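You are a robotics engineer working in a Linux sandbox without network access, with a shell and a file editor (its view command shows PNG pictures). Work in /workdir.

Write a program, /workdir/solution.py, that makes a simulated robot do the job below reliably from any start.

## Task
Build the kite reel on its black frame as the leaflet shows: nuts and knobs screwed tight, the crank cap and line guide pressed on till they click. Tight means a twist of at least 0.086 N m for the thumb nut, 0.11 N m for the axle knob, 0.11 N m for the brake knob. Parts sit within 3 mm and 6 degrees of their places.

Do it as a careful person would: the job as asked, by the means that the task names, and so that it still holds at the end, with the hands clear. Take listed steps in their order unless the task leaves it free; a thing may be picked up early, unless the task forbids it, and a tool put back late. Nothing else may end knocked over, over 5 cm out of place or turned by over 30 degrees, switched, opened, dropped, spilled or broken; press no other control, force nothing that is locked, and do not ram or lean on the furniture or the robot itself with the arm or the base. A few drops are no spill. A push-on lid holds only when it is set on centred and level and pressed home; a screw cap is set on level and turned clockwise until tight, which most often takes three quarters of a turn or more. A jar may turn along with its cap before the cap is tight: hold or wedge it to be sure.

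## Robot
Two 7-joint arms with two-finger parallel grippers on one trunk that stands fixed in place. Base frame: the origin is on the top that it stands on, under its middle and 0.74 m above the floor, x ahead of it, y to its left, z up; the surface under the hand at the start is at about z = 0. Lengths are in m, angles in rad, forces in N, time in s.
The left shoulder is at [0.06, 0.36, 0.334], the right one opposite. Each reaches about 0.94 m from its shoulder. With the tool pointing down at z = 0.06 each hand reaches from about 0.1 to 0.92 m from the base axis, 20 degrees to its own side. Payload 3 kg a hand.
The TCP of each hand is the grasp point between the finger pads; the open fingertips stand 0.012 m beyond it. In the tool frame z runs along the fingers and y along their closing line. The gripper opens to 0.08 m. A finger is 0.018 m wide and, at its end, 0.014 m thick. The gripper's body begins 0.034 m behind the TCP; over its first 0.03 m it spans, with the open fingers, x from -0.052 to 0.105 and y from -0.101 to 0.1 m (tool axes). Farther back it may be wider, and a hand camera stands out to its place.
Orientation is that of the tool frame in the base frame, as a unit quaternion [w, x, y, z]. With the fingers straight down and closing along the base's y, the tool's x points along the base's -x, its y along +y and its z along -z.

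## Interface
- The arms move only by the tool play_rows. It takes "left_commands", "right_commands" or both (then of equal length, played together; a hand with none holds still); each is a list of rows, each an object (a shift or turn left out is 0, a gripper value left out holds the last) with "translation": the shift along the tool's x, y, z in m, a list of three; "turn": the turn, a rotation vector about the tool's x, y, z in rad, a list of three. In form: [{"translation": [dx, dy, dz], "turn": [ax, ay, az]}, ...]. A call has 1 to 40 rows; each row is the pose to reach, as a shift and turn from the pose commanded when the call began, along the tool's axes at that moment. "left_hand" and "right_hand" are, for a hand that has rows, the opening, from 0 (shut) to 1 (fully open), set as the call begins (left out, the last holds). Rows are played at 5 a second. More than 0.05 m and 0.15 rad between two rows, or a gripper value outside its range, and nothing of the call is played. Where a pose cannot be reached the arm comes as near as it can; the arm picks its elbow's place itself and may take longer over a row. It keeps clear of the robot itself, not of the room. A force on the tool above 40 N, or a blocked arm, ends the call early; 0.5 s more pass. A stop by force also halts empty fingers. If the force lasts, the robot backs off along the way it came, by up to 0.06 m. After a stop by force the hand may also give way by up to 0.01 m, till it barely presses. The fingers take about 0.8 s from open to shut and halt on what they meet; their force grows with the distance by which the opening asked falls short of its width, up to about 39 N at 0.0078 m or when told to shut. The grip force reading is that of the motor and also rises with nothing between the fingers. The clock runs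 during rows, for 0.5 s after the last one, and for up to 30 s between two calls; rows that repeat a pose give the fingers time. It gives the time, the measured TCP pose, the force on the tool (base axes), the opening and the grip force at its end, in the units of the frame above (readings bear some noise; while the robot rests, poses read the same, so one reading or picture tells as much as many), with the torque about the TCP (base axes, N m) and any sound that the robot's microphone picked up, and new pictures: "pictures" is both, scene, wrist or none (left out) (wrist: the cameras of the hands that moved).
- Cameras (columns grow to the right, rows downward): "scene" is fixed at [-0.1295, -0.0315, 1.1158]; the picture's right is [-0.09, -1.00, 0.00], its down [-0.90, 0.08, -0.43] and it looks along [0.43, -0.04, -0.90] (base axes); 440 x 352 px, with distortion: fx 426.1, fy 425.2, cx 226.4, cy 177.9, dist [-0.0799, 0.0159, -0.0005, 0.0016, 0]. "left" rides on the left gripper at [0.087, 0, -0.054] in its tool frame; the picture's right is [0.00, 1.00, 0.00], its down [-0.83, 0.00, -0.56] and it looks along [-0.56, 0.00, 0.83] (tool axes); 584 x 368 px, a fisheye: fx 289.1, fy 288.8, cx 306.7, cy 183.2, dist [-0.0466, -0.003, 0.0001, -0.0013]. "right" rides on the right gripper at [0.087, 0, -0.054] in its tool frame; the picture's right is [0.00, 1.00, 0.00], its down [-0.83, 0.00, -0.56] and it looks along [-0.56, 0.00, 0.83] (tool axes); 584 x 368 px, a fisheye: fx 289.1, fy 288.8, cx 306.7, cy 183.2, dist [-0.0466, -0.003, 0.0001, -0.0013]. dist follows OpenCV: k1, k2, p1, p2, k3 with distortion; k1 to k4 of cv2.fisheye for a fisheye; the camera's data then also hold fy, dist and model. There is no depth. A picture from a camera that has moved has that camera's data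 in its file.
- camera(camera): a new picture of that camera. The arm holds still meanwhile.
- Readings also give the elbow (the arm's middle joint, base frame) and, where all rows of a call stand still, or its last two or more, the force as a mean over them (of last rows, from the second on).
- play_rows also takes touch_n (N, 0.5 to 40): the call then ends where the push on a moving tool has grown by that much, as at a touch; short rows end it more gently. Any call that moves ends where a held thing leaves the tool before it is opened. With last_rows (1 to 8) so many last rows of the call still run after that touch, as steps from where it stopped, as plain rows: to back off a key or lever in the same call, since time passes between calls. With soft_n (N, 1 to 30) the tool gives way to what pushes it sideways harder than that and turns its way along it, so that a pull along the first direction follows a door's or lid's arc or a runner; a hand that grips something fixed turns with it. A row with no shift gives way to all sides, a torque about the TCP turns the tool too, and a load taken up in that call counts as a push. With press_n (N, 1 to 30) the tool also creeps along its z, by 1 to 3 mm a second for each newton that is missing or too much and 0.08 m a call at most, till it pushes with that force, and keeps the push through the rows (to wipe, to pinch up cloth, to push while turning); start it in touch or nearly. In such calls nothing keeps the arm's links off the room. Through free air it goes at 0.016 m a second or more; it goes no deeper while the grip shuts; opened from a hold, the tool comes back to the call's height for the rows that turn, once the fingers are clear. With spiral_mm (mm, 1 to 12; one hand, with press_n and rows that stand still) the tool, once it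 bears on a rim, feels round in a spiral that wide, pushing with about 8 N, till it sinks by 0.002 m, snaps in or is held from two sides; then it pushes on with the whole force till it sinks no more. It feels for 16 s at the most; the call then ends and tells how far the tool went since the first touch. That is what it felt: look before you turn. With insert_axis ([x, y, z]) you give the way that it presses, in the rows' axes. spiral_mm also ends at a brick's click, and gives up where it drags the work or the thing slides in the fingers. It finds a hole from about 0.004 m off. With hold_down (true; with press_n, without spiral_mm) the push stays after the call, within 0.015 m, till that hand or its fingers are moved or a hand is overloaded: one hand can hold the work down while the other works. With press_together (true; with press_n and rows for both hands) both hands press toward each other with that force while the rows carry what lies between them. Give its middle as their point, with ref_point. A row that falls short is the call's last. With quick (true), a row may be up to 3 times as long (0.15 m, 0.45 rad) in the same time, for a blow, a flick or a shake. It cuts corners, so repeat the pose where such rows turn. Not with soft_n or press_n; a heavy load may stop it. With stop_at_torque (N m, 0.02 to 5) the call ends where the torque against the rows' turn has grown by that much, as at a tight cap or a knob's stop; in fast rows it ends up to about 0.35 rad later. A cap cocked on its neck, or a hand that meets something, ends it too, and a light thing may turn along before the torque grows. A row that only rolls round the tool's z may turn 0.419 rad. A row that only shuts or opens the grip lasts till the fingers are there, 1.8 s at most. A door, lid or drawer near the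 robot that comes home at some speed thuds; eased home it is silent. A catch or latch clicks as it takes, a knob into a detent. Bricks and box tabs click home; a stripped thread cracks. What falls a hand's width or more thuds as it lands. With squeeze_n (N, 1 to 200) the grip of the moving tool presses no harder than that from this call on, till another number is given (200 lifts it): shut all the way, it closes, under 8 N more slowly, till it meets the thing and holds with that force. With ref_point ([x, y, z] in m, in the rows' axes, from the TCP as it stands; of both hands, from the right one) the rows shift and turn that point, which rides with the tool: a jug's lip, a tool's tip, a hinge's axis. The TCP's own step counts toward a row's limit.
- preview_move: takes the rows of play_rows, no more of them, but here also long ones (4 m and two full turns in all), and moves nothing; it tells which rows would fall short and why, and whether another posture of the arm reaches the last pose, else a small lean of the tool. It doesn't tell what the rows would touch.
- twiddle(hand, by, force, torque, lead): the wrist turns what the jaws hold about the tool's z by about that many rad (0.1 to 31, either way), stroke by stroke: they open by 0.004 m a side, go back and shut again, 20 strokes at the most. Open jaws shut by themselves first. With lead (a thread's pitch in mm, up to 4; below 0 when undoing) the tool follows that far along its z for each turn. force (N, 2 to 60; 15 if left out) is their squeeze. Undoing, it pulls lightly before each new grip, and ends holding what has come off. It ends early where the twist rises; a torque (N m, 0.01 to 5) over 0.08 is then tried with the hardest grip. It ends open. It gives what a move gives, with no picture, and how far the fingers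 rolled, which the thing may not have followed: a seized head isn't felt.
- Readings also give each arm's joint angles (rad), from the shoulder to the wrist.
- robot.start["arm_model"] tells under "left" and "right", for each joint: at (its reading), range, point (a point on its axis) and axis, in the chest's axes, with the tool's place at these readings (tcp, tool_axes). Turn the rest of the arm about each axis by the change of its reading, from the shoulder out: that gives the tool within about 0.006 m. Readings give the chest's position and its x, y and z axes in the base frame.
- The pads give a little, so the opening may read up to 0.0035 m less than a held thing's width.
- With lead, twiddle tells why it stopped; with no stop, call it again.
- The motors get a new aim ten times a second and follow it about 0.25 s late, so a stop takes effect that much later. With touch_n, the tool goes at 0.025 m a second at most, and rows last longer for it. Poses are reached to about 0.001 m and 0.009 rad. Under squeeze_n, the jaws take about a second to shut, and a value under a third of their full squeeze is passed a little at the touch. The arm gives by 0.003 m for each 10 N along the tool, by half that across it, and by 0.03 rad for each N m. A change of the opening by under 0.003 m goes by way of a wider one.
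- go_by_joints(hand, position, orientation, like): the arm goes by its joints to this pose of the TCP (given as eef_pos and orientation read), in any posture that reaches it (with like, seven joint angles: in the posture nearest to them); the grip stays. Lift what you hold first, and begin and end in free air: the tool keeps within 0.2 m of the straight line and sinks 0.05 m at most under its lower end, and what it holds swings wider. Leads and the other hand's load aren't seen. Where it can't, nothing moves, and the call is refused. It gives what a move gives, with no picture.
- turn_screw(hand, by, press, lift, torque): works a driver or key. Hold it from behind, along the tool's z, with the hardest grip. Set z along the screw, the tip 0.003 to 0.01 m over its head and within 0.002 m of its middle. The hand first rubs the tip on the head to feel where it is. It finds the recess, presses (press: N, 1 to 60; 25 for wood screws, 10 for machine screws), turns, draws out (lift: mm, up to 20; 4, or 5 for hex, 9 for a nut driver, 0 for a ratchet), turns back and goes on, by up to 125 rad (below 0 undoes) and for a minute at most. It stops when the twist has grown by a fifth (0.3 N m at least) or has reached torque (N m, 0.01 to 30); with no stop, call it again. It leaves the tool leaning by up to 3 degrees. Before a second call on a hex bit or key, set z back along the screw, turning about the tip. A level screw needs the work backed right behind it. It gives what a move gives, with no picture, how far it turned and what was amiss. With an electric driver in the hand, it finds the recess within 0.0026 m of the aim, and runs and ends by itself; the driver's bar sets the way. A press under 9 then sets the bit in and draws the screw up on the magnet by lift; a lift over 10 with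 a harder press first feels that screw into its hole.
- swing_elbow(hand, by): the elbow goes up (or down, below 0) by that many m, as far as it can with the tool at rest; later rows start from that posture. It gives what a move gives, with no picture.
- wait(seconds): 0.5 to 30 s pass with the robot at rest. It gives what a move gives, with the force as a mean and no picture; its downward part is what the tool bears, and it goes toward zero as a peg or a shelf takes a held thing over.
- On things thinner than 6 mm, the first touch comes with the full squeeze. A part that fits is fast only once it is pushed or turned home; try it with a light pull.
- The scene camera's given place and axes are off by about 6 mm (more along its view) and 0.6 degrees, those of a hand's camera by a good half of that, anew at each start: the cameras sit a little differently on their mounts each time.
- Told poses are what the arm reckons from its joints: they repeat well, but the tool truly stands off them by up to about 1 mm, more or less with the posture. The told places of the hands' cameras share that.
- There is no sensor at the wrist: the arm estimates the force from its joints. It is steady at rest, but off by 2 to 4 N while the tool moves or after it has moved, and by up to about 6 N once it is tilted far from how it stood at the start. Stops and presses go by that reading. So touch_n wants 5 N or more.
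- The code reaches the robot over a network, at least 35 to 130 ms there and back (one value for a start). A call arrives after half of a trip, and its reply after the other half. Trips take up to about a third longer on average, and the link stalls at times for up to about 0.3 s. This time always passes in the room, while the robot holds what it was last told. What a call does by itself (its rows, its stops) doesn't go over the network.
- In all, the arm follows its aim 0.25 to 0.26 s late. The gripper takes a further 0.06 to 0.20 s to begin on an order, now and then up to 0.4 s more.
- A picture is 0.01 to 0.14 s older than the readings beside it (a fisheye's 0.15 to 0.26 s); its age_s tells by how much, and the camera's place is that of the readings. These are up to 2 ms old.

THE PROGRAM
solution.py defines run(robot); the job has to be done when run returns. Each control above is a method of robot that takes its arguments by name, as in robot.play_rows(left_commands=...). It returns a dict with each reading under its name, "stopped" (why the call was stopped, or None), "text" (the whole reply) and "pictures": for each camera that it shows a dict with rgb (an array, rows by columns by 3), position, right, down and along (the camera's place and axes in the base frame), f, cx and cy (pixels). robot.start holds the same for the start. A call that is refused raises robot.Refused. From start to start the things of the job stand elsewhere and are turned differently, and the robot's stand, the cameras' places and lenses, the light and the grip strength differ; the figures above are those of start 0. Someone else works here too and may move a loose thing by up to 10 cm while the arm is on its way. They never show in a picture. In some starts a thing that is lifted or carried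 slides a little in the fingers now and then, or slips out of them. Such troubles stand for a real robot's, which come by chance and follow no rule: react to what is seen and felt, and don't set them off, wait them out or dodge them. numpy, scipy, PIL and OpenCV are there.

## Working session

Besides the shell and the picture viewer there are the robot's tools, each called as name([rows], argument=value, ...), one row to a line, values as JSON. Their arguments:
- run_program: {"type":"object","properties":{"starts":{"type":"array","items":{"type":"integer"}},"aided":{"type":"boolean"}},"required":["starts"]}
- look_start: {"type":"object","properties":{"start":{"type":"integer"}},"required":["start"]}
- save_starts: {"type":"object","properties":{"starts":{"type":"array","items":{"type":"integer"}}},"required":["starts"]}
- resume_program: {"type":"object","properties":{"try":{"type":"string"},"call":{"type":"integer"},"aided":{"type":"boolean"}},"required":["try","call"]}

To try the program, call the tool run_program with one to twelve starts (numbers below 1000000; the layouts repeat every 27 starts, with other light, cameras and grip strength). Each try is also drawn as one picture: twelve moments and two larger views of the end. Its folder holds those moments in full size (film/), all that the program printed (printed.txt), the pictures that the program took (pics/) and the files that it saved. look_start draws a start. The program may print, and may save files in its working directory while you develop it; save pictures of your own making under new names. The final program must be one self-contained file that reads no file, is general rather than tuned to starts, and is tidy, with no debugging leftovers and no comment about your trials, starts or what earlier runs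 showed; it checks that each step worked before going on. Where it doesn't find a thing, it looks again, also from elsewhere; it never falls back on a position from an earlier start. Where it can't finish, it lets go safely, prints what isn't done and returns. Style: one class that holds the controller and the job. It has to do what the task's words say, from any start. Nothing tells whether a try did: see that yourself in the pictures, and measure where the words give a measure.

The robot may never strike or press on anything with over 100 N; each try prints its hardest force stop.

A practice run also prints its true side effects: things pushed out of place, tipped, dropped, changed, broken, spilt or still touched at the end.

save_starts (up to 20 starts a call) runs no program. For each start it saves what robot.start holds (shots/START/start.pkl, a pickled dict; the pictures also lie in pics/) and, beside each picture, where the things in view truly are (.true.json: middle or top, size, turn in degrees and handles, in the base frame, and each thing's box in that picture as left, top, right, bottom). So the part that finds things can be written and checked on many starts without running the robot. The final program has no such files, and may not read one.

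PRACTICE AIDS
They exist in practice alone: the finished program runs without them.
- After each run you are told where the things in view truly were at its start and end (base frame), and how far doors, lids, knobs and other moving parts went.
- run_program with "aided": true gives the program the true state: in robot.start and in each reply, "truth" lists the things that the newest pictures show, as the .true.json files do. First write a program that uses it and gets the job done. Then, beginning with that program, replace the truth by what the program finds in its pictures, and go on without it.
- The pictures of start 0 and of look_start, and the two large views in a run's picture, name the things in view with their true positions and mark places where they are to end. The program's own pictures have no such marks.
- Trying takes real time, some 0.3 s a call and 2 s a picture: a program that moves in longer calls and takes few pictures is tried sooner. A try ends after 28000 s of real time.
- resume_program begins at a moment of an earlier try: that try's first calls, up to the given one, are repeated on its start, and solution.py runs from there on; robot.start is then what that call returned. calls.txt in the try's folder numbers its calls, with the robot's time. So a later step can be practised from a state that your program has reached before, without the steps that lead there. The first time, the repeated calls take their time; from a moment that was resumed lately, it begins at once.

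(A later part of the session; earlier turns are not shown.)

```bash
cd /workdir; cat src/a_head* src/b_shapes* src/c_robot* src/d_geom* src/e_kin* src/c_job* src/k_class*
```

```text
"""Builds the kite reel on its frame with two arms, guided by the two hand cameras.

The hands survey the table, calibrate their cameras on the frame and then fit the parts in the
leaflet's order. Every part is found again just before it is gripped, measured in the fingers,
and checked by touch and by sight once it is in place. Lengths are in m and angles in rad.
"""
from itertools import chain, combinations, islice, permutations, product
from types import SimpleNamespace

import cv2
import numpy as np
from scipy import ndimage
from scipy.spatial import cKDTree
from scipy.spatial.transform import Rotation

SIDE = {"left": 1.0, "right": -1.0}
OTHER = {"left": "right", "right": "left"}
UP = np.array([0.0, 0.0, 1.0])

# Shapes are lists of upright solids (x, y, a, b, bottom, top), given in mm: a box with half
# sides a and b, or a cylinder of radius a where b is 0. A negative a marks an opening or a
# ring on a top face.
STUD_RADIUS, CRANK_RADIUS = 0.0402, 0.0575
STUD_ANGLES = np.radians([60.0, 180.0, 300.0])
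STUDS = [(1000 * STUD_RADIUS * np.cos(a), 1000 * STUD_RADIUS * np.sin(a)) for a in STUD_ANGLES]
SHAPES = {name: np.array(solids) / 1000 for name, solids in {
    "jig": [(0, -47.2, 31.7, 171.8, 0, 6.1), (0, 110.8, 11.8, 2.8, 6.1, 18.3)]
    + [(x, y, 3.5, 0, 6.1, 6.9) for x in (-24, 24) for y in (-210.1, 116.1)]
    + [(x, y, 4.4, 15, 6.1, 18.3) for x in (-20.1, 20.1) for y in (-75, 80.1)],
    "bar": [(0, -47, 14, 153, 6, 20), (0, -148, 12, 52, 6, 31)],
    "axle": [(0, 0, 4, 0, 20, 78.4), (0, 0, 3, 0, 78.4, 88.9)],
    "brake post": [(0, -86.1, 8, 0, 20, 65.2), (0, -86.1, 3, 0, 65.2, 76.3)],
    "socket": [(0, 92.1, 9.5, 7.7, 20, 31.3), (0, 92.1, -6.2, -4.2, 31.4, 31.4)],
    "stand": [(0, 0, 19, 19, 0, 18)],
    "leaflet": [(2 + z * 0.45, 0, 4, 212, 0, z + 8) for z in range(0, 270, 10)],
    "unseen": [(650, 100, 290, 600, 0, 270)],
    "spacer": [(0, 0, 10.9, 0, 0.5, 9.7), (0, 0, -4.4, 0, 9.8, 9.8)],
    "bearing": [(0, 0, 10.9, 0, 0, 6.5)] + [(0, 0, -r, 0, 7.7, 7.7) for r in (8.5, 6.7, 4.2)],
    "studded flange": [(0, 0, 69.7, 0, 0, 4.2), (0, 0, 16.9, 0, 4.2, 21.9), (0, 0, -11.4, 0, 22, 22)]
    + [(x, y, 2.5, 0, 4.2, 43.2) for x, y in STUDS],
    "spool": [(0, 0, 58.1, 0, 1.4, 26.2), (0, 0, -43.8, 0, 26.3, 26.3)],
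    "crank flange": [(0, 0, 69.7, 0, 0, 3.9), (0, 0, 16.8, 0, 3.9, 15.7), (0, 0, -11.3, 0, 15.8, 15.8),
                     (1000 * CRANK_RADIUS, 0, 3.4, 0, 3.9, 46.2)]
    + [(x, y, -3, 0, 4, 4) for x, y in STUDS],
    "thumb nut": [(0, 0, 9.6, 0, 0.8, 10.8), (0, 0, 9, 0, 10.8, 15.9)],
    "axle knob": [(0, 0, 15, 0, 0.6, 12.3), (0, 0, 14.5, 0, 12.3, 19.2)],
    "crank grip": [(0, 0, 9.9, 0, 0.8, 33.6), (0, 0, -4.4, 0, 33.7, 33.7)],
    "crank cap": [(0, 0, 7.8, 0, 0.5, 11.1)],
    "brake knob": [(0, 0, 20, 0, 1.2, 2.6), (0, 0, 12, 0, 2.6, 12.4), (0, 0, 11.5, 0, 12.4, 21.1)],
    "line guide": [(0, 0, 5.5, 4, 1.1, 10.6), (0, 0, 10.5, 5.4, 10.6, 39.1)],
}.items()}


# The arm: offsets from joint to joint, and balls (x, y, z, radius) that cover each link.
SHOULDER = np.array([0.06, 0.36, 0.334])
LINKS = np.array([[0, 0, 0], [0, 0, 0], [0, 0, 0.316], [0.0825, 0, 0], [-0.0825, 0, 0.384],
                  [0, 0, 0], [-0.088, 0, 0]])
TOOL_LENGTH = 0.207
LINK_BALLS = {link: np.array(balls) / 1000 for link, balls in {
    1: [(0, 55, 0, 65), (0, -55, 0, 65), (0, 0, 90, 62), (0, 0, 160, 60), (0, 0, 230, 60)],
    3: [(0, 55, 0, 58), (0, -55, 0, 58)],
    4: [(0, 0, -310, 60), (0, 0, -250, 60), (0, 30, -200, 55), (0, 75, -150, 35),
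        (0, 80, -100, 35), (0, 80, -50, 40), (0, 65, 0, 55)],
    5: [(0, 0, 0, 50)],
    6: [(0, 0, -250, 48), (0, 0, -200, 48), (0, 0, -140, 48), (0, 60, -125, 30), (0, -60, -125, 30),
        (0, -70, -65, 36), (0, -35, -67, 38), (-12, 0, -67, 42), (0, 35, -67, 38), (0, 70, -65, 36),
        (87, 0, -56, 21), (55, 0, -75, 12), (0, 30, -10, 24), (0, -30, -10, 24)],
}.items()}
RADII = np.concatenate([balls[:, 3] for balls in LINK_BALLS.values()])
UPPER_ARM, FOREARM, WRIST, GRIPPER, FINGERS = 0, 5, 14, 20, 27
TRUNK = np.array(
    [(x, side * (360 + y), z, radius) for side in (1, -1) for x, y, z, radius in (
        (60, 0, 30, 75), (60, 0, 90, 70), (60, 0, 150, 62), (60, 0, 210, 62), (60, 0, 270, 65),
        (-20, 35, 20, 65), (-20, -35, 20, 65), (-20, 0, 70, 65))]
    + [(0, 0, 30, 55), (0, 0, 80, 55), (40, 0, 110, 35)]
    + [(-20 - z / 20, 0, z, 30) for z in range(150, 1000, 50)]) / 1000
PARKED = np.array([-1.1, -0.3, 0.0, 2.2, 0.0, 1.24, -0.3])
JOINT_MARGINS = np.array([0.04, 0.04, 0.04, 0.11, 0.04, 0.04])
FINGERTIP, FULL_OPENING, ARM_MARGIN = 0.012, 0.08, 0.045
BASE_RADII, BASE_HEIGHT = np.array([0.1] * 5 + [0.093] * 2), 0.172
CAMERA_PITCH, LENS_CIRCLE = -0.5982, 1.0

# How far a camera may sit off its told place and axes, and how far a view may err through the arm.
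MOUNT_SPREAD = np.array([0.003, 0.003, 0.005, 0.006, 0.006, 0.006])
ARM_SPREAD = np.array([0.0005, 0.0005, 0.0007, 0.004, 0.004, 0.004])

def rot(axis, angle):
    """Rotation matrices about the x (0), y (1) or z (2) axis."""
    angle = np.asarray(angle, float)
    i, j = (axis + 1) % 3, (axis + 2) % 3
    matrix = np.zeros(angle.shape + (3, 3))
    matrix[..., axis, axis] = 1
    matrix[..., i, i] = matrix[..., j, j] = np.cos(angle)
    matrix[..., j, i], matrix[..., i, j] = np.sin(angle), -np.sin(angle)
    return matrix


def wrap(angle, period=2 * np.pi):
    return (angle + period / 2) % period - period / 2


def heading(yaw):
    return np.array([np.cos(yaw), np.sin(yaw), 0.0])


def tool_axes(yaw, lean=0.0):
    """The tool pointing down with its camera looking along yaw; lean swings the tips that way."""
    return rot(2, yaw) @ rot(1, -lean) @ np.diag([-1.0, 1.0, -1.0])


def tool_yaw(axes):
    return np.arctan2(-axes[0, 1], axes[1, 1])


def make_pose(position, yaw=0.0):
    """A pose is (x, y, z, yaw, tilt about x, tilt about y)."""
    return np.r_[position, yaw, 0.0, 0.0]


def pose_axes(pose):
    return rot(2, pose[..., 3]) @ rot(0, pose[..., 4]) @ rot(1, pose[..., 5])


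def toppled(pose):
    return bool(pose_axes(pose)[2, 2] < 0.7)


def part_depth(kind, axes):
    """How far below the middle of its foot a part with these axes reaches."""
    _, _, a, b, bottom, top = grown(SHAPES[kind], 0.0).T
    side = np.where(b > 0, a * abs(axes[2, 0]) + b * abs(axes[2, 1]), a * np.hypot(*axes[2, :2]))
    return max(0.0, (side - np.minimum(bottom * axes[2, 2], top * axes[2, 2])).max())


def resting_pose(kind, middle, angles):
    """The pose of a part that rests at these angles with its middle over this spot."""
    axes = pose_axes(np.r_[middle, angles])
    return np.r_[middle[:2] - axes[:2, 2] * HEIGHT[kind] / 2, middle[2] + part_depth(kind, axes), angles]


def middle_of(part):
    return part.pose[:3] + pose_axes(part.pose)[:, 2] * HEIGHT[part.kind] / 2


def floor_of(part):
    return part.pose[2] - part_depth(part.kind, pose_axes(part.pose))


def fallen(part):
    """Whether a loose part does not stand upright on the table."""
    return toppled(part.pose) or floor_of(part) > 0.01


def pose_grid(pose, shift, step, turn=0.0, turn_step=1.0):
    """Poses on a grid round this one, which is the middle entry."""
    shifts = np.arange(-round(shift / step), round(shift / step) + 1) * step
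    turns = np.arange(-round(turn / turn_step), round(turn / turn_step) + 1) * turn_step
    grid = np.meshgrid(shifts, shifts, 0.0, turns, 0.0, 0.0, indexing="ij")
    return pose + np.stack(grid, -1).reshape(-1, 6)


def grown(solids, margin):
    solids = solids[solids[:, 2] > 0]
    return solids + margin * np.c_[np.zeros((len(solids), 2)), np.ones(len(solids)),
                                   solids[:, 3] > 0, -np.ones(len(solids)), np.ones(len(solids))]


def moved(solids, x=0.0, y=0.0, z=0.0):
    return solids + [x, y, 0, 0, z, z]


def hand_solids(opening):
    """The gripper as boxes in the tool's frame: fingertips, finger roots, body, fitting, camera."""
    gap = opening / 2
    fingers = [(0, side * (gap + middle), width, thickness, back, front) for side in (-1, 1)
               for middle, width, thickness, back, front in
               ((0.007, 0.009, 0.007, -0.012, 0.012), (0.014, 0.0105, 0.012, -0.034, -0.012))]
    return np.array(fingers + [(0, 0, 0.024, 0.1, -0.1, -0.034), (0, 0, 0.033, 0.103, -0.1, -0.05),
                               (-0.04, 0, 0.012, 0.018, -0.085, -0.046),
                               (0.087, 0, 0.018, 0.014, -0.075, -0.036)])


def hand_depth(axes):
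    """How far below the TCP the gripper's lowest corner lies."""
    x, _, a, _, _, front = hand_solids(0.0).T
    return (a * abs(axes[2, 0]) - x * axes[2, 0] - front * axes[2, 2]).max()


def edges_of(solids, eye):
    """Points and tangents along the rings, and along the solids' outlines as seen from the eye."""
    points, tangents = [], []

    def line(start, end):
        start, end = np.array(start), np.array(end)
        count = int(np.clip(np.linalg.norm(end - start) / 0.00151, 2, 30))
        points.append(start + (np.arange(count)[:, None] + 0.5) / count * (end - start))
        tangents.append(np.tile((end - start) / np.linalg.norm(end - start), (count, 1)))

    def arc(x, y, z, radius, first, last):
        count = 2 + int(np.clip(radius / 0.0012, 2, 20) * (last - first))
        angles = first + (np.arange(count) + 0.5) / count * (last - first)
        points.append(np.c_[x + radius * np.cos(angles), y + radius * np.sin(angles), 0 * angles + z])
        tangents.append(np.c_[-np.sin(angles), np.cos(angles), 0 * angles])

    for x, y, a, b, bottom, top in solids:
        ends = (bottom, eye[2] < bottom), (top, eye[2] > top)
        if b:
            corners = [(x - a, y - b), (x + a, y - b), (x + a, y + b), (x - a, y + b)]
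            facing = [eye[0] < x - a, eye[1] < y - b, eye[0] > x + a, eye[1] > y + b]
            for k, corner in enumerate(corners):
                for z in (z for z, in_view in ends if in_view != facing[k]):
                    line((*corners[k - 1], z), (*corner, z))
                if a > 0 and facing[k] != facing[(k + 1) % 4]:
                    line((*corner, bottom), (*corner, top))
        elif a < 0:
            arc(x, y, top, -a, 0.0, 2 * np.pi)
        else:
            towards = np.arctan2(eye[1] - y, eye[0] - x)
            half = np.arccos(min(1.0, a / (np.hypot(eye[0] - x, eye[1] - y) + 1e-9)))
            near, far = (towards - half, towards + half), (towards + half, towards - half + 2 * np.pi)
            for z, in_view in ends:
                arc(x, y, z, a, *(far if in_view else near))
            for angle in (towards - half, towards + half):
                flank = x + a * np.cos(angle), y + a * np.sin(angle)
                line((*flank, bottom), (*flank, top))
    return np.vstack(points), np.vstack(tangents)


def hidden(points, eye, solids):
    """Which points have one of the solids between them and the eye."""
    x, y, a, b, bottom, top = grown(solids, -0.0002).T
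    start = points[..., None, :] - np.c_[x, y, (bottom + top) / 2]
    way = (eye - points)[..., None, :] + 1e-12
    half = np.c_[a, np.where(b > 0, b, a), (top - bottom) / 2]
    first, second = (-half - start) / way, (half - start) / way
    enter, leave = np.minimum(first, second).max(-1), np.maximum(first, second).min(-1)
    length = (way[..., :2] ** 2).sum(-1)
    nearest = -(start[..., :2] * way[..., :2]).sum(-1) / length
    miss = ((start[..., :2] + nearest[..., None] * way[..., :2]) ** 2).sum(-1)
    chord = np.sqrt(np.maximum(a * a - miss, 0) / length)
    enter = np.where(b > 0, enter, np.maximum(enter, nearest - chord))
    leave = np.where(b > 0, leave, np.minimum(leave, nearest + chord))
    return (np.maximum(enter, 0) < np.minimum(leave, 1)).any(-1)



def name_colours(image):
    """Each pixel's colour, as an index into PALETTE, and its lightness beside the table's wood."""
    logs = np.log(image + 6)
    tones = np.dstack([logs[..., 0] - logs[..., 1], logs[..., 2] - logs[..., 1], logs[..., 1]])
    woody = (np.abs(tones - WOOD_TONE) < [0.2, 0.25, 1.0]).all(-1)
    tones -= np.median(tones[woody], axis=0) if woody.sum() > 500 else WOOD_TONE
    colours = (tones[..., :2] @ PALETTE.T - (PALETTE ** 2).sum(1) / 2).argmax(-1)
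    colours[(colours == WOOD) & (tones[..., 1] > 0.08) & (tones[..., 2] < -0.4)] = BROWN
    return colours, tones[..., 2]


def blobs_in(mask, least):
    """The mask's blobs that are at least so many pixels thick, each with a roomy box round it."""
    solid = ndimage.binary_opening(ndimage.binary_fill_holes(mask), np.ones((least, least)))
    labels = ndimage.label(solid)[0]
    for label, box in enumerate(ndimage.find_objects(labels), 1):
        pads = [6 + (span.stop - span.start) // 3 for span in box]
        box = tuple(slice(max(0, span.start - pad), span.stop + pad) for span, pad in zip(box, pads))
        yield box, labels[box] == label


def thing(kind, pose, state, **more):
    return SimpleNamespace(kind=kind, pose=pose, state=state, **more)


def distance(first, second):
    """The distance between two places or poses as seen from above."""
    return np.linalg.norm(first[:2] - second[:2])


def top_points(solids, step=0.004):
    """Points that cover the top faces of the solids."""
    points = []
    for x, y, a, b, _, top in solids[solids[:, 2] > 0]:
        across, along = np.meshgrid(*(np.linspace(-1, 1, int(2 * half / step) + 3)
                                      for half in (a, b or a)))
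        shrink = 1.0 if b else np.maximum(1.0, np.hypot(across, along))
        points.append(np.c_[(x + a * across / shrink).ravel(),
                            (y + (b or a) * along / shrink).ravel(), np.full(across.size, top)])
    return np.vstack(points)


def joint_frames(hand, joints):
    """The place and axes of each joint's frame; the last one is the tool's."""
    joints = np.asarray(joints, float)
    place = np.broadcast_to(SHOULDER * [1, SIDE[hand], 1], joints.shape[:-1] + (3,))
    axes, frames = np.eye(3), []
    for k in range(7):
        place = place + axes @ LINKS[k]
        axes = axes @ (rot(1, joints[..., k]) if k % 2 else rot(2, -SIDE[hand] * joints[..., k]))
        frames.append((place, axes))
    return frames[:6] + [(place + TOOL_LENGTH * axes[..., 2], axes)]


def arm_balls(hand, joints):
    frames = joint_frames(hand, joints)
    return np.concatenate([frames[k][0][..., None, :] + balls[:, :3] @ frames[k][1].swapaxes(-1, -2)
                           for k, balls in LINK_BALLS.items()], -2)


def ball_gap(centres, radii, other_centres, other_radii):
    distances = np.linalg.norm(centres[..., :, None, :] - other_centres[..., None, :, :], axis=-1)
    return (distances - radii[:, None] - other_radii).min((-1, -2))


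def shoulder_distance(hand, places):
    return np.hypot(places[..., 0] - SHOULDER[0], places[..., 1] - SIDE[hand] * SHOULDER[1])


def strain(hand, places):
    """How far these places lie outside the ring in which the hand easily points down at the table."""
    return np.maximum(np.abs(shoulder_distance(hand, places) - 0.56) - 0.19, 0)


def rest_posture(hand, work):
    """The arm's rest while the other works there; close by, the shoulder turns its narrow side to it."""
    ahead, across = work[0] - SHOULDER[0], SHOULDER[1] - SIDE[hand] * work[1]
    if np.hypot(ahead, across) > 0.3:
        return PARKED
    facing = np.arctan2(across, ahead)
    swing = wrap(facing + 1.1, np.pi) - 1.1
    return np.array([swing, -0.15 * np.cos(facing - swing), -1.4 - swing, 1.9, 0.0, 1.24, -0.3])


def postures(hand, position, axes, rolls):
    """Closed-form inverse kinematics: four postures for each angle of the last joint."""
    sense = -SIDE[hand]
    rolls = np.repeat(rolls, 4)
    wrist_way, shoulder_way = np.resize([1, 1, -1, -1], len(rolls)), np.resize([1, -1], len(rolls))
    flange = axes @ rot(2, -sense * rolls)
    wrist = position - TOOL_LENGTH * axes[:, 2] - flange @ LINKS[6]
    reach = SHOULDER * [1, SIDE[hand], 1] - wrist
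    upper, fore = LINKS[2] + LINKS[3], LINKS[4]
    lengths = np.linalg.norm(upper), np.linalg.norm(fore)
    with np.errstate(invalid="ignore"):
        elbow = (np.arccos(((reach ** 2).sum(1) - upper @ upper - fore @ fore) / 2 / np.prod(lengths))
                 + np.arctan2(upper[0], upper[2]) - np.arctan2(fore[0], fore[2]))
        from_elbow = -rot(1, -elbow) @ upper - fore
        from_flange = np.einsum("nij,ni->nj", flange, reach)
        bend = (wrist_way * np.arccos(from_elbow[:, 2] / np.hypot(*from_flange[:, ::2].T))
                - np.arctan2(from_flange[:, 0], from_flange[:, 2]))
    bend = wrap(bend - 1.3) + 1.3
    from_wrist = np.einsum("nij,nj->ni", rot(1, bend), from_flange)
    twist = wrap(np.arctan2(from_elbow[:, 1], from_elbow[:, 0])
                 - np.arctan2(from_wrist[:, 1], from_wrist[:, 0]))
    arm = flange @ rot(1, -bend) @ rot(2, -twist) @ rot(1, -elbow)
    return np.c_[sense * np.arctan2(shoulder_way * arm[:, 1, 2], shoulder_way * arm[:, 0, 2]),
                 shoulder_way * np.arccos(np.clip(arm[:, 2, 2], -1, 1)),
                 sense * np.arctan2(shoulder_way * arm[:, 2, 1], -shoulder_way * arm[:, 2, 0]),
                 elbow, sense * twist, bend, rolls]

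INSPECTION_HEIGHT, TRAVEL_HEIGHT, SURVEY_HEIGHT = 0.135, 0.17, 0.33
STATIONS = ((0.3, 0.65), (0.42, 0.45), (0.38, 0.2), (0.28, 0.05), (0.3, -0.2))
SURVEY = ((0.36, 0.58, 0), (0.33, 0.08, 0), (0.24, 0.14, np.pi), (0.36, 0.1, np.pi), (0.46, 0.36, np.pi),
          (0.33, 0.64, np.pi))
OUTLOOKS = ((0.0, 0.07), (0.0, 0.11), (0.05, 0.09), (0.0, 0.16), (0.1, 0.11), (0.08, 0.16))
LEAST_ROOM_AHEAD = 0.63

# Colours are (log red/green, log blue/green), counted from the table's wood.
WOOD_TONE = np.array([0.3, -0.47, 4.8], np.float32)
WOOD, GREY, RED, YELLOW, ORANGE, TEAL, BLUE, GREEN, BROWN = range(9)
PALETTE = np.array([(0, 0), (-0.22, 0.38), (0.8, 0.31), (-0.04, -0.8), (0.44, -0.43), (-0.9, 0.3),
                    (-0.75, 0.9), (-0.7, -0.38)], np.float32)
COLOURS = {"spacer": GREY, "studded flange": BLUE, "bearing": GREY, "spool": GREY, "crank flange": RED,
           "thumb nut": YELLOW, "axle knob": GREY, "crank grip": GREY, "crank cap": GREEN,
           "brake knob": ORANGE, "line guide": TEAL}
BLACK_KINDS, RINGS = ("axle knob", "crank grip"), ("spacer", "bearing")
CELL = 0.004
TABLE_GRID = np.stack(np.meshgrid(np.arange(-0.1, 0.9, CELL), np.arange(-1, 1, CELL), 0.0,
                                  indexing="ij"), -1)[:, :, 0]
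FRAME_KINDS = ("jig", "bar", "axle", "brake post", "socket")
FRAME_FLOORS = (0.006, 0.02, 0.031)
SYMMETRY = {"studded flange": 2 * np.pi / 3, "crank flange": 2 * np.pi, "line guide": np.pi}
RADIUS = {kind: solids[:, 2].max() for kind, solids in SHAPES.items()}
HEIGHT = {kind: solids[:, 5].max() for kind, solids in SHAPES.items()}

# A grip is the part's width there and the fingertips' height over its foot.
GRIPS = {"spacer": (0.022, 0.002), "studded flange": (0.034, 0.013), "bearing": (0.022, 0.003),
         "spool": (0.015, 0.015), "crank flange": (0.034, 0.006), "thumb nut": (0.019, 0.006),
         "axle knob": (0.03, 0.007), "crank grip": (0.02, 0.018), "crank cap": (0.016, 0.003),
         "brake knob": (0.026, 0.007), "line guide": (0.022, 0.013)}
SPOOL_WALL = 0.0502
LARGE = ("studded flange", "spool", "crank flange")
TALL = ("crank grip", "line guide")
BLIND_HOLED = ("thumb nut", "axle knob", "crank cap", "brake knob")
LYING = {"brake knob": [(2.0, 0.0)], "line guide": [(np.pi / 2, 0.0), (0.0, np.pi / 2)]}
YAWS = np.arange(-12, 12) * np.pi / 12
LEANS = (0.0, -0.2, 0.2, -0.35, 0.35, 0.42, -0.5, -0.6, -0.7, -0.8, -0.9, -1.0)
RIGHTING_LEANS = (0.42, -0.9)
# A grip may be off the part's middle: back along the pads, or so far aside that one finger sweeps it in.
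SHIFTS = ((0.0, 0), (0.005, 0), (-0.005, 0), (0.0, -1), (0.0, 1))
PRESSED = ("crank cap", "line guide")

# A post is its place beside the axle, whether it turns with the reel, and its shape.
POSTS = {"axle": ((0.0, 0.0), False, SHAPES["axle"]),
         "brake post": ((0.0, -0.0861), False, moved(SHAPES["brake post"], y=0.0861)),
         "socket": ((0.0, 0.0921), False, moved(SHAPES["socket"], y=-0.0921)),
         "studs": ((0.0, 0.0), True, np.vstack([SHAPES["axle"], moved(SHAPES["studded flange"][3:], z=0.03)])),
         "pin": ((CRANK_RADIUS, 0.0), True, np.array([[0, 0, 0.0034, 0, 0.064, 0.106]])),
         **{f"stud {k + 1}": (np.array(stud) / 1000, True, np.array([[0, 0, 0.0025, 0, 0.064, 0.0732]]))
            for k, stud in enumerate(STUDS)}}

# The leaflet's steps: the part, its post, and the height of its foot when it is let go and when home.
STEPS = [SimpleNamespace(kind=kind, post=post, let_go=let_go, seat=seat) for kind, post, let_go, seat in (
    ("spacer", "axle", 0.045, 0.02), ("studded flange", "axle", 0.032, 0.03),
    ("bearing", "axle", 0.049, 0.046), ("spool", "studs", 0.034, 0.034),
    ("crank flange", "studs", 0.06, 0.06), ("bearing", "axle", 0.073, 0.07),
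    ("thumb nut", "stud 1", 0.069, 0.064), ("thumb nut", "stud 2", 0.069, 0.064),
    ("thumb nut", "stud 3", 0.069, 0.064), ("axle knob", "axle", 0.0845, 0.078),
    ("crank grip", "pin", 0.064, 0.064), ("crank cap", "pin", 0.1005, 0.099),
    ("brake knob", "brake post", 0.0725, 0.066), ("line guide", "socket", 0.025, 0.022))]
COUNT = {kind: sum(step.kind == kind for step in STEPS) for kind in COLOURS}

# A screw has a pitch, a twist to reach, the squeeze that can give it, and the angle of one stroke.
SCREWS = {"thumb nut": (0.0008, 0.086, 20.0, 1.5), "axle knob": (0.001, 0.11, 24.0, 3.6),
          "brake knob": (0.001, 0.11, 28.0, 3.6)}
THREAD_TURN = 12 * np.pi

# The reel is built with its crank over the frame's bar, so that pressing the cap on cannot tip it.
BUILDING_YAW, FINAL_YAW = 1.75, np.pi


CAMERA_AXES = rot(1, CAMERA_PITCH) @ rot(2, np.pi / 2)
TOPS = {kind: top_points(solids, 0.008 if kind == "leaflet" else 0.004)
        for kind, solids in SHAPES.items()}


class ReelBuilder:
    """The robot's controller and the job of building the reel."""

    def __init__(self, robot):
        self.robot, self.reading = robot, robot.start
        self.limits = np.array(robot.start["arm_model"]["left"]["range"])
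        self.aim = {hand: (self.tcp(hand), self.tool(hand)) for hand in SIDE}
        self.mount = {hand: np.zeros(6) for hand in SIDE}
        self.held, self.resting = {hand: None for hand in SIDE}, set()
        self.fixtures, self.parts = [thing("unseen", np.zeros(6), "fixed")], []
        self.edge_distance = self.frame = self.reel_yaw = None
        self.wall = LEAST_ROOM_AHEAD
        self.goal, self.setbacks, self.dropped, self.surveys, self.clicked = None, [], set(), 0, False
```

```bash
cd /workdir; cat src/m_motion.py src/x_plan.py
```

```text
    # ---------------------------------------------------------------- readings and plain moves

    def call(self, control, **arguments):
        self.reading = getattr(self.robot, control)(**arguments)
        self.clicked |= "snap" in self.reading["text"] or "click" in self.reading["text"]
        return self.reading

    def tcp(self, hand):
        return np.array(self.reading[hand + "_eef_pos"])

    def tool(self, hand):
        return Rotation.from_quat(np.roll(self.reading[hand + "_orientation"], -1)).as_matrix()

    def joints(self, hand):
        return np.array(self.reading[hand + "_joint angles"])

    def width(self, hand):
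        return self.reading[hand + "_grip_width"]

    def after_move(self, hand, position=None, axes=None):
        """Notes the commanded pose, from which rows count, and makes sure that no load was lost."""
        if position is None or np.linalg.norm(position - self.tcp(hand)) > 0.015:
            position, axes = self.tcp(hand), self.tool(hand)
        self.aim[hand], held = (position, axes), self.held[hand]
        if held and self.width(hand) < held.width - 0.003:
            self.held[hand] = None
            self.forget(held.part)
            self.dropped.add(held.part.kind)
            raise RuntimeError(f"the {held.part.kind} slipped out of the fingers")

    def move(self, hand, position, axes=None, step=0.04, rest=0, **options):
        """Moves the tool along a straight line; tells whether it went the whole way."""
        start, frame = self.aim[hand]
        axes = frame if axes is None else axes
        shift, turn = (position - start) @ frame, Rotation.from_matrix(frame.T @ axes).as_rotvec()
        count = min(40 - rest, 1 + int(max(np.linalg.norm(shift) / step, np.linalg.norm(turn) / 0.1)))
        rows = [{"translation": (shift * share).tolist(), "turn": (turn * share).tolist()}
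                for share in np.minimum(np.arange(1, count + rest + 1) / count, 1)]
        reply = self.call("play_rows", **{hand + "_commands": rows}, **options)
        short = "out of reach" in reply["text"]
        self.after_move(hand, None if reply["stopped"] or short or "press_n" in options else position, axes)
        return not (reply["stopped"] or short and np.linalg.norm(position - self.tcp(hand)) > 0.003)

    def shift(self, hand, by, **options):
        return self.move(hand, self.aim[hand][0] + by, **options)

    def set_opening(self, hand, opening):
        share = float(np.clip(opening / FULL_OPENING, 0, 1))
        self.shift(hand, np.zeros(3), rest=2, **{hand + "_hand": share})

    def shut(self, hand, squeeze):
        self.shift(hand, np.zeros(3), rest=5, squeeze_n=squeeze, **{hand + "_hand": 0.0})

    def settle(self, hand, position, axes):
        """Nudges the tool until the measured pose is this one; joint friction leaves it short."""
        for _ in range(7):
            miss = position - self.tcp(hand)
            turn = Rotation.from_matrix(axes @ self.tool(hand).T).as_rotvec()
            if np.abs(miss / [1, 1, 2.5]).max() < 0.00026 and np.abs(turn).max() < 0.007:
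                return
            self.move(hand, self.aim[hand][0] + 0.6 * miss,
                      Rotation.from_rotvec(0.5 * turn).as_matrix() @ self.aim[hand][1])

    # ---------------------------------------------------------------- planning the way

    def obstacles(self, things=None, without=None):
        """Points on top of these things, or of everything that stands on the table."""
        return np.vstack([np.array([[9.0, 9.0, -1.0]])] + [
            item.pose[:3] + TOPS[item.kind] @ pose_axes(item.pose).T
            for item in things or self.fixtures + self.parts if item is not without and item.state != "held"])

    @staticmethod
    def hand_gap(position, axes, opening, points):
        """The least distance between the points and the gripper on its way down to this pose."""
        points = points[(np.abs(points[:, :2] - position[:2]) < 0.17).all(1)]
        if axes[2, 2] > -0.999:
            points = np.vstack([points - depth * UP for depth in (0, 0.01, 0.02, 0.035, 0.05, 0.07, 0.1)])
        local = (points - position) @ axes
        local = local[(np.abs(local[:, :2]) < 0.13).all(1) & (local[:, 2] < 0.04)][:, None]
        x, y, a, b, _, front = hand_solids(opening).T
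        outside = np.stack([np.abs(local[..., 0] - x) - a, np.abs(local[..., 1] - y) - b,
                            local[..., 2] - front], -1)
        gaps = np.linalg.norm(np.maximum(outside, 0), axis=-1) + np.minimum(outside.max(-1), 0)
        return gaps.min(initial=0.025)

    @staticmethod
    def robot_gap(hand, joints, other_joints):
        """The arm's least distance from the trunk, the other arm, itself and the arms' bases."""
        balls = arm_balls(hand, joints)[..., :FINGERS, :]
        bases = (np.minimum(*(shoulder_distance(side, balls) for side in SIDE)) - RADII[:FINGERS])[..., GRIPPER:]
        centres = np.vstack([TRUNK[:, :3], arm_balls(OTHER[hand], other_joints)])
        radii, sizes = RADII[:FINGERS], np.r_[TRUNK[:, 3], RADII + ARM_MARGIN]
        return np.min([
            np.maximum(bases - BASE_RADII, balls[..., GRIPPER:, 2] - BASE_HEIGHT).min(-1),
            ball_gap(balls[..., FOREARM:, :], radii[FOREARM:], centres, sizes),
            ball_gap(balls[..., WRIST:, :], radii[WRIST:], balls[..., :FOREARM, :], radii[:FOREARM]),
            ball_gap(balls[..., GRIPPER:, :], radii[GRIPPER:], balls[..., FOREARM:WRIST - 1, :],
                     radii[FOREARM:WRIST - 1])], axis=0)

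    def wall_gap(self, balls):
        return self.wall - (balls[..., 0] + RADII).max(-1)

    def posture(self, hand, position, axes, room, roll_room=0.15):
        """The plainest posture above this pose from which the tool can come straight down to it.

        Returns the joint angles and their cost, or None if no posture is clear all the way.
        """
        rolls = np.arange(*self.limits[6], 0.05)
        joints = np.array([postures(hand, np.r_[position[:2], z], axes, rolls)
                           for z in np.linspace(max(position[2], TRAVEL_HEIGHT), position[2], 4)])
        margins = np.minimum(joints - self.limits[:, 0], self.limits[:, 1] - joints)
        margins = np.nan_to_num(margins - np.r_[JOINT_MARGINS, roll_room], nan=-1.0)
        either_shoulder = margins.reshape(4, -1, 2, 7).max(2).min(0).repeat(2, 0)
        margins = np.minimum(margins[0], either_shoulder)
        usable = (margins > 0).all(1) & (np.ptp(joints[..., 4], axis=0) < 1.5)
        if not usable.any():
            return None
        costs = (np.abs(joints[0][:, [2, 4]]).sum(1) + 4 * np.maximum(0.2 - margins, 0).sum(1))[usable]
        order = np.argsort(costs)
        order = np.r_[order[:8], order[8::4]]
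        joints, costs = joints[:, usable][:, order], costs[order]
        balls = arm_balls(hand, joints[-1])
        table_gaps = room.query(balls[:, :GRIPPER])[0] - RADII[:GRIPPER]
        robot_gaps = self.robot_gap(hand, joints, rest_posture(OTHER[hand], position))
        gaps = np.min([robot_gaps.min(0), table_gaps.min(1) - 0.01, self.wall_gap(balls)], axis=0)
        costs = np.where(gaps > 0.003, costs + 30 * np.maximum(0.03 - gaps, 0), np.inf)
        return (joints[0, costs.argmin()], costs.min()) if np.isfinite(costs.min()) else None

    def way_gap(self, hand, start, end, room):
        """The least clearance of the arm and its load on a straight way in joint space."""
        joints = np.linspace(start, end, 2 + int(np.abs(end - start).max() / 0.07))
        balls = arm_balls(hand, joints)
        gaps = [self.robot_gap(hand, joints, self.joints(OTHER[hand])).min(),
                (room.query(balls)[0] - RADII).min(), (balls[..., 2] - RADII).min() - 0.06,
                self.wall_gap(balls).min()]
        if held := self.held[hand]:
            place, axes = joint_frames(hand, joints)[6]
            rims = edges_of(SHAPES[held.part.kind], UP)[0][::12] @ held.axes.T + held.offset
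            rims = place[:, None] + rims @ axes.swapaxes(-1, -2)
            gaps += [room.query(rims)[0].min(),
                     ball_gap(rims, np.zeros(rims.shape[1]), TRUNK[:, :3], TRUNK[:, 3]).min()]
        return min(gaps)

    def clear_way(self, hand, start, goal):
        """The stops of a short and roomy way between two postures, or else of the least narrow one."""
        room = cKDTree(self.obstacles())
        wanted = min(0.025, *(self.way_gap(hand, end, end, room) - 0.004 for end in (start, goal)))

        def candidates():
            yield np.array([start, goal])
            stations = [found[0] for (x, y), z in product(STATIONS, (0.2, 0.34))
                        if (found := self.posture(hand, np.array([x, y * SIDE[hand], z]),
                                                  tool_axes(0.0), room))]
            detours = [np.array([start, *stops, goal]) for count in (1, 2)
                       for stops in permutations(stations, count)]
            detours.sort(key=lambda way: np.linalg.norm(np.diff(way[:, :6], axis=0), axis=1).sum())
            yield from detours[:60]

        narrow = []
        for way in candidates():
            way[:, 6] = np.linspace(start[6], goal[6], len(way))
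            gap = min(self.way_gap(hand, a, b, room) for a, b in zip(way, way[1:]))
            if gap >= wanted:
                return way
            if gap >= wanted - 0.017:
                narrow.append((gap - 0.003 * len(way), way))
        return max(narrow, key=lambda entry: entry[0], default=(0, None))[1]

    def go_to_joints(self, hand, goal):
        """Goes to a posture on a checked way, in stages short enough for the arm to keep to it."""
        way = self.clear_way(hand, self.joints(hand), goal)
        return way is not None and all(
            self.go_stage(hand, joints) for a, b in zip(way, way[1:])
            for joints in np.linspace(a, b, 2 + int(np.abs(b - a)[:6].max() / 1.2))[1:])

    def go_stage(self, hand, goal):
        """Goes by the joints; where that is refused, the tool is led along the same way by rows."""
        place, axes = joint_frames(hand, goal)[6]
        try:
            reply = self.call("go_by_joints", hand=hand, position=place.tolist(), like=goal.tolist(),
                              orientation=np.roll(Rotation.from_matrix(axes).as_quat(), 1).tolist())
        except self.robot.Refused:
            return all(self.move(hand, *joint_frames(hand, joints)[6])
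                       for joints in np.linspace(self.joints(hand), goal, 6)[1:])
        self.after_move(hand, None if reply["stopped"] else place, axes)
        return not reply["stopped"]

    def rise(self, hand, height):
        if self.aim[hand][0][2] < height - 0.002:
            self.shift(hand, UP * (height - self.aim[hand][0][2]))

    def park(self, hand, rest=PARKED):
        """Takes the arm to its rest at the side, trying again from higher up if it must."""
        if np.abs(self.joints(hand) - rest).max() < 0.2:
            return
        if rest_posture(hand, self.tcp(OTHER[hand])) is not PARKED and hand in self.resting:
            self.park(OTHER[hand])
        for height in (TRAVEL_HEIGHT, 0.26, SURVEY_HEIGHT):
            self.rise(hand, height)
            if self.go_to_joints(hand, rest):
                self.resting.add(hand)
                return
        raise RuntimeError(f"the {hand} arm finds no way to its rest")

    def travel(self, hand, position, axes, above=0.0, roll_room=0.15, limit=np.inf):
        """Takes the tool over the things on the table and down to this pose, or to above it."""
        found = self.posture(hand, position, axes, cKDTree(self.obstacles()), roll_room)
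        if not found or found[1] > limit:
            return False
        rest = rest_posture(OTHER[hand], position)
        if rest is not PARKED or OTHER[hand] not in self.resting:
            self.park(OTHER[hand], rest)
        self.rise(hand, TRAVEL_HEIGHT)
        self.resting.discard(hand)
        return (self.go_to_joints(hand, found[0])
                and (position[2] >= TRAVEL_HEIGHT or self.move(hand, position + above * UP, axes)))


    # ---------------------------------------------------------------- choosing grips and places

    def seat(self, step):
        """The pose of the step's part once it is home."""
        place, on_reel, _ = POSTS[step.post]
        yaw = self.reel_yaw if on_reel or step.kind in LARGE else self.frame[3]
        return make_pose(self.frame[:3] * [1, 1, 0] + rot(2, yaw) @ np.r_[place, step.seat], yaw)

    @staticmethod
    def holds(part, lean):
        """Each hold's tool axes, place from the part's foot, width, cost, and the turn that tips it up."""
        width, tips = GRIPS[part.kind]
        ways = {"studded flange": [(part.pose[3] + k * np.pi / 3, width) for k in range(6)],
                "line guide": [(part.pose[3] + k * np.pi / 2, width / (2 - k % 2)) for k in range(4)],
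                }.get(part.kind, [(yaw, width) for yaw in YAWS])
        sine, cosine = abs(np.sin(lean)), np.cos(lean)
        corner, depth = FINGERTIP * sine - 0.009 * cosine, FINGERTIP * cosine + 0.009 * sine
        height = max(tips + (depth if lean else FINGERTIP), hand_depth(tool_axes(0.0, lean)) + 0.002)
        highest = max(tips + 0.004, HEIGHT[part.kind] - 0.002)
        sides = (-1, 1) if part.kind == "spool" else (0,)
        for (yaw, width), side, beyond in product(ways, sides, (0.001, 0.005) if lean else (0.0,)):
            axes, ahead = tool_axes(yaw, lean), max(corner, 0.0) + beyond
            if height - depth + (ahead - corner) * sine / cosine <= highest:
                reach = side * SPOOL_WALL * axes[:, 1] + height * UP - np.sign(lean) * ahead * heading(yaw)
                yield axes, reach, width, 3 * abs(lean) + 150 * beyond, 0.0

    @staticmethod
    def toppled_holds(part, lean):
        """Holds on a toppled part; some that lean toward its top let the hand tip it up."""
        own, length = pose_axes(part.pose), HEIGHT[part.kind]
        along, across = np.arctan2(own[1, 2], own[0, 2]), GRIPS[part.kind][0] / (1 + abs(own[2, 0]))
        tipping = -np.sign(lean) * np.pi / 2 * (lean in RIGHTING_LEANS)
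        if own[2, 2] < -0.7:
            ways = [(yaw, 2 * RADIUS[part.kind], 0.37, 0.0, tipping) for yaw in part.pose[3] + np.pi / 2
                    + (np.array([0, np.pi]) if part.kind == "line guide" else YAWS)]
        else:
            ways = [(along + skew, length * abs(np.sin(skew)) + across * abs(np.cos(skew)), 0.5,
                     2 * abs(np.sin(2 * skew)), 0.0) for skew in YAWS]
            ways += [(along + np.pi * (lean > 0), across, 0.63, 0.0, tipping)] if tipping else []
        for yaw, width, share, cost, tipping in ways:
            axes, waist = tool_axes(yaw, lean), share * length * own[:, 2]
            lack = hand_depth(axes) - waist[2] - part_depth(part.kind, own)
            if tipping:
                yield axes, waist - axes[:, 2] * max(0.004, (lack + 0.0015) / np.cos(lean)), width, cost, tipping
            else:
                yield axes, waist + max(0.004, lack + 0.003) * UP, width, cost + 2.5 + 3 * abs(lean), 0.0

    def grips(self, part, lean, shifts, points, limit):
        """The ways of closing the fingers on the part that keep the hand off these points."""
        if "flange" in part.kind:
            pins = top_points(SHAPES[part.kind][3:]) @ pose_axes(part.pose).T
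            points = np.vstack([points, part.pose[:3] + pins])
        down = toppled(part.pose)
        holds = (self.toppled_holds if down else self.holds)(part, lean)
        for (axes, reach, width, cost, tipping), (back, side) in product(holds, shifts):
            cost += 400 * abs(back) + 3 * abs(side)
            if (cost >= limit or back and (tipping or lean and not down)
                    or side and (tipping or part.kind in LARGE + TALL)):
                continue
            reach = reach - back * heading(tool_yaw(axes))
            aside = side * (FULL_OPENING - width - 0.008) / 2
            for play, least in ((0.014, 0.008), (0.007, 0.0025)):
                opening = FULL_OPENING if side else width + play
                gap = self.hand_gap(part.pose[:3] + reach + aside * axes[:, 1], axes, opening, points)
                if gap > least:
                    yield SimpleNamespace(
                        axes=axes, reach=reach + aside * axes[:, 1], width=width, opening=opening, gap=gap,
                        lean=lean, tipping=tipping, offset=-reach @ axes, part_axes=axes.T @ pose_axes(part.pose),
                        cost=cost + 0.1 * abs(wrap(tool_yaw(axes))) + 100 * max(0.012 - gap, 0) + 30 * (0.014 - play))
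                    break

    def placing_yaws(self, step, offset, part_axes):
        """The tool's headings at which a part that is held like this can go on its post."""
        yaw = self.seat(step)[3]
        turned = yaw - np.arctan2(*(tool_axes(0.0) @ part_axes)[[1, 0], 0])
        thirds = np.arange(3) * 2 * np.pi / 3
        if step.kind == "spool":
            return (yaw - np.sign(offset[1]) * np.pi / -2 + thirds[:, None] + [0, -0.3, 0.3]).ravel()
        if step.kind == "thumb nut":
            return yaw + np.arctan2(*POSTS[step.post][0][::-1]) + np.array([0, np.pi])
        if step.kind == "line guide":
            return [yaw - np.pi / 2] if abs(wrap(turned - yaw, np.pi)) > 1 else []
        return {"studded flange": turned + thirds, "crank flange": [turned],
                "bearing": self.reel_yaw + np.arange(6) * np.pi / 3}.get(step.kind, YAWS[::2])

    def placing(self, hand, step, offset, part_axes):
        """The cost and the tool's axes of the plainest way to set the part on, or None."""
        room, options = cKDTree(self.obstacles()), []
        others = self.obstacles(self.loose() + self.fixtures[len(FRAME_KINDS):])
        for yaw in self.placing_yaws(step, offset, part_axes):
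            axes = tool_axes(yaw)
            position = np.r_[self.seat(step)[:2], step.let_go] - axes @ offset
            found = self.posture(hand, position, axes, room, self.roll_room(step))
            if found and self.hand_gap(position, axes, 0.04, others) > 0.004:
                options.append((found[1] + 0.1 * abs(wrap(yaw)) + self.repeats(hand, position, axes) / 3, axes))
        return min(options, key=lambda option: option[0], default=None)

    @staticmethod
    def roll_room(step):
        return 0.15 + (SCREWS[step.kind][3] / 2 if step.kind in SCREWS else 0.0)

    def plan_grip(self, part, step=None, leans=(0.0,), shifts=SHIFTS[:1], points=None):
        """The best grip that an arm can reach; with a step, one from which it can also fit the part."""
        points = self.obstacles(without=part) if points is None else points
        room, placings, best = cKDTree(self.obstacles()), {}, SimpleNamespace(cost=np.inf, hand=None)
        for lean in leans:
            grips = self.grips(part, lean, shifts, points, best.cost)
            for grip, hand in product(sorted(grips, key=lambda grip: grip.cost), SIDE):
                position, placing = part.pose[:3] + grip.reach, (0.0, None)
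                repeats = self.repeats(hand, position, grip.axes)
                if grip.cost + repeats >= best.cost or step and repeats >= 4:
                    continue
                found = self.posture(hand, position, grip.axes, room)
                if found and step:
                    key = hand, grip.offset[1].round(2), tool_yaw(grip.axes) * (part.kind in SYMMETRY)
                    if key not in placings:
                        placings[key] = self.placing(hand, step, grip.offset, grip.part_axes)
                    placing = placings[key]
                if found and placing and (cost := grip.cost + repeats + found[1] + placing[0]) < best.cost:
                    best = SimpleNamespace(**{**vars(grip), "cost": cost}, hand=hand, placing=placing[1])
        return best if best.hand else None

    def repeats(self, hand, position, axes):
        """How much this pose is like those at which the step has met setbacks."""
        angles = [Rotation.from_matrix(axes.T @ tried).magnitude() for used, place, tried in self.setbacks
                  if used == hand and distance(place, position) < 0.05]
        return sum(2 + (angle < 0.4) + 3 * (angle < 0.05) for angle in angles)

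    def free_spots(self, kind, hand, post):
        """Places on the table where the hand can leave a part that is to go to this post, the best first."""
        points = self.obstacles(self.fixtures + self.parts + self.whole_reel())
        spots = TABLE_GRID[::5, ::5].reshape(-1, 3)
        gaps = np.minimum(cKDTree(points[:, :2]).query(spots[:, :2])[0], self.table_margin(spots) - 0.03)
        gaps -= RADIUS[kind]
        bases = np.minimum(*(shoulder_distance(side, spots) for side in SIDE))
        usable = (gaps > 0.035) & (bases > 0.22 + RADIUS[kind]) & (spots[:, 0] > 0.17)
        strains = strain(hand, spots) + np.minimum(*(strain(side, spots) + strain(side, post) for side in SIDE))
        costs = (np.linalg.norm(spots - self.frame[:3], axis=1) + np.linalg.norm(spots - self.tcp(hand), axis=1)
                 - 6 * np.minimum(gaps, 0.07) + 12 * strains)
        chosen = []
        for spot in spots[usable][np.argsort(costs[usable])]:
            if len(chosen) < 60 and all(distance(spot, other) > 0.035 for other in chosen):
                chosen.append(spot)
        return chosen

    def easy_to_grip(self, kind, pose, step):
        """Whether a part at this pose could be taken for the step, or tipped up, even beside the reel."""
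        part, points = thing(kind, pose, "loose"), self.obstacles(self.fixtures + self.parts + self.whole_reel())
        if toppled(pose):
            plan = self.plan_grip(part, leans=(*RIGHTING_LEANS, 0.0), points=points)
            return bool(plan and plan.gap > 0.005 and (plan.tipping or not step))
        plan = self.plan_grip(part, step, points=points)
        return bool(plan and plan.gap > 0.005)

    def whole_reel(self):
        return [thing(step.kind, self.seat(step), "fitted") for step in STEPS]

    def handiest(self, position, axes):
        """The hand that reaches this pose most easily."""
        room = cKDTree(self.obstacles())
        return min(SIDE, key=lambda hand: (self.posture(hand, position, axes, room) or (None, np.inf))[1]
                   + 0.3 * (hand in self.resting) + self.repeats(hand, position, axes) / 3)
```

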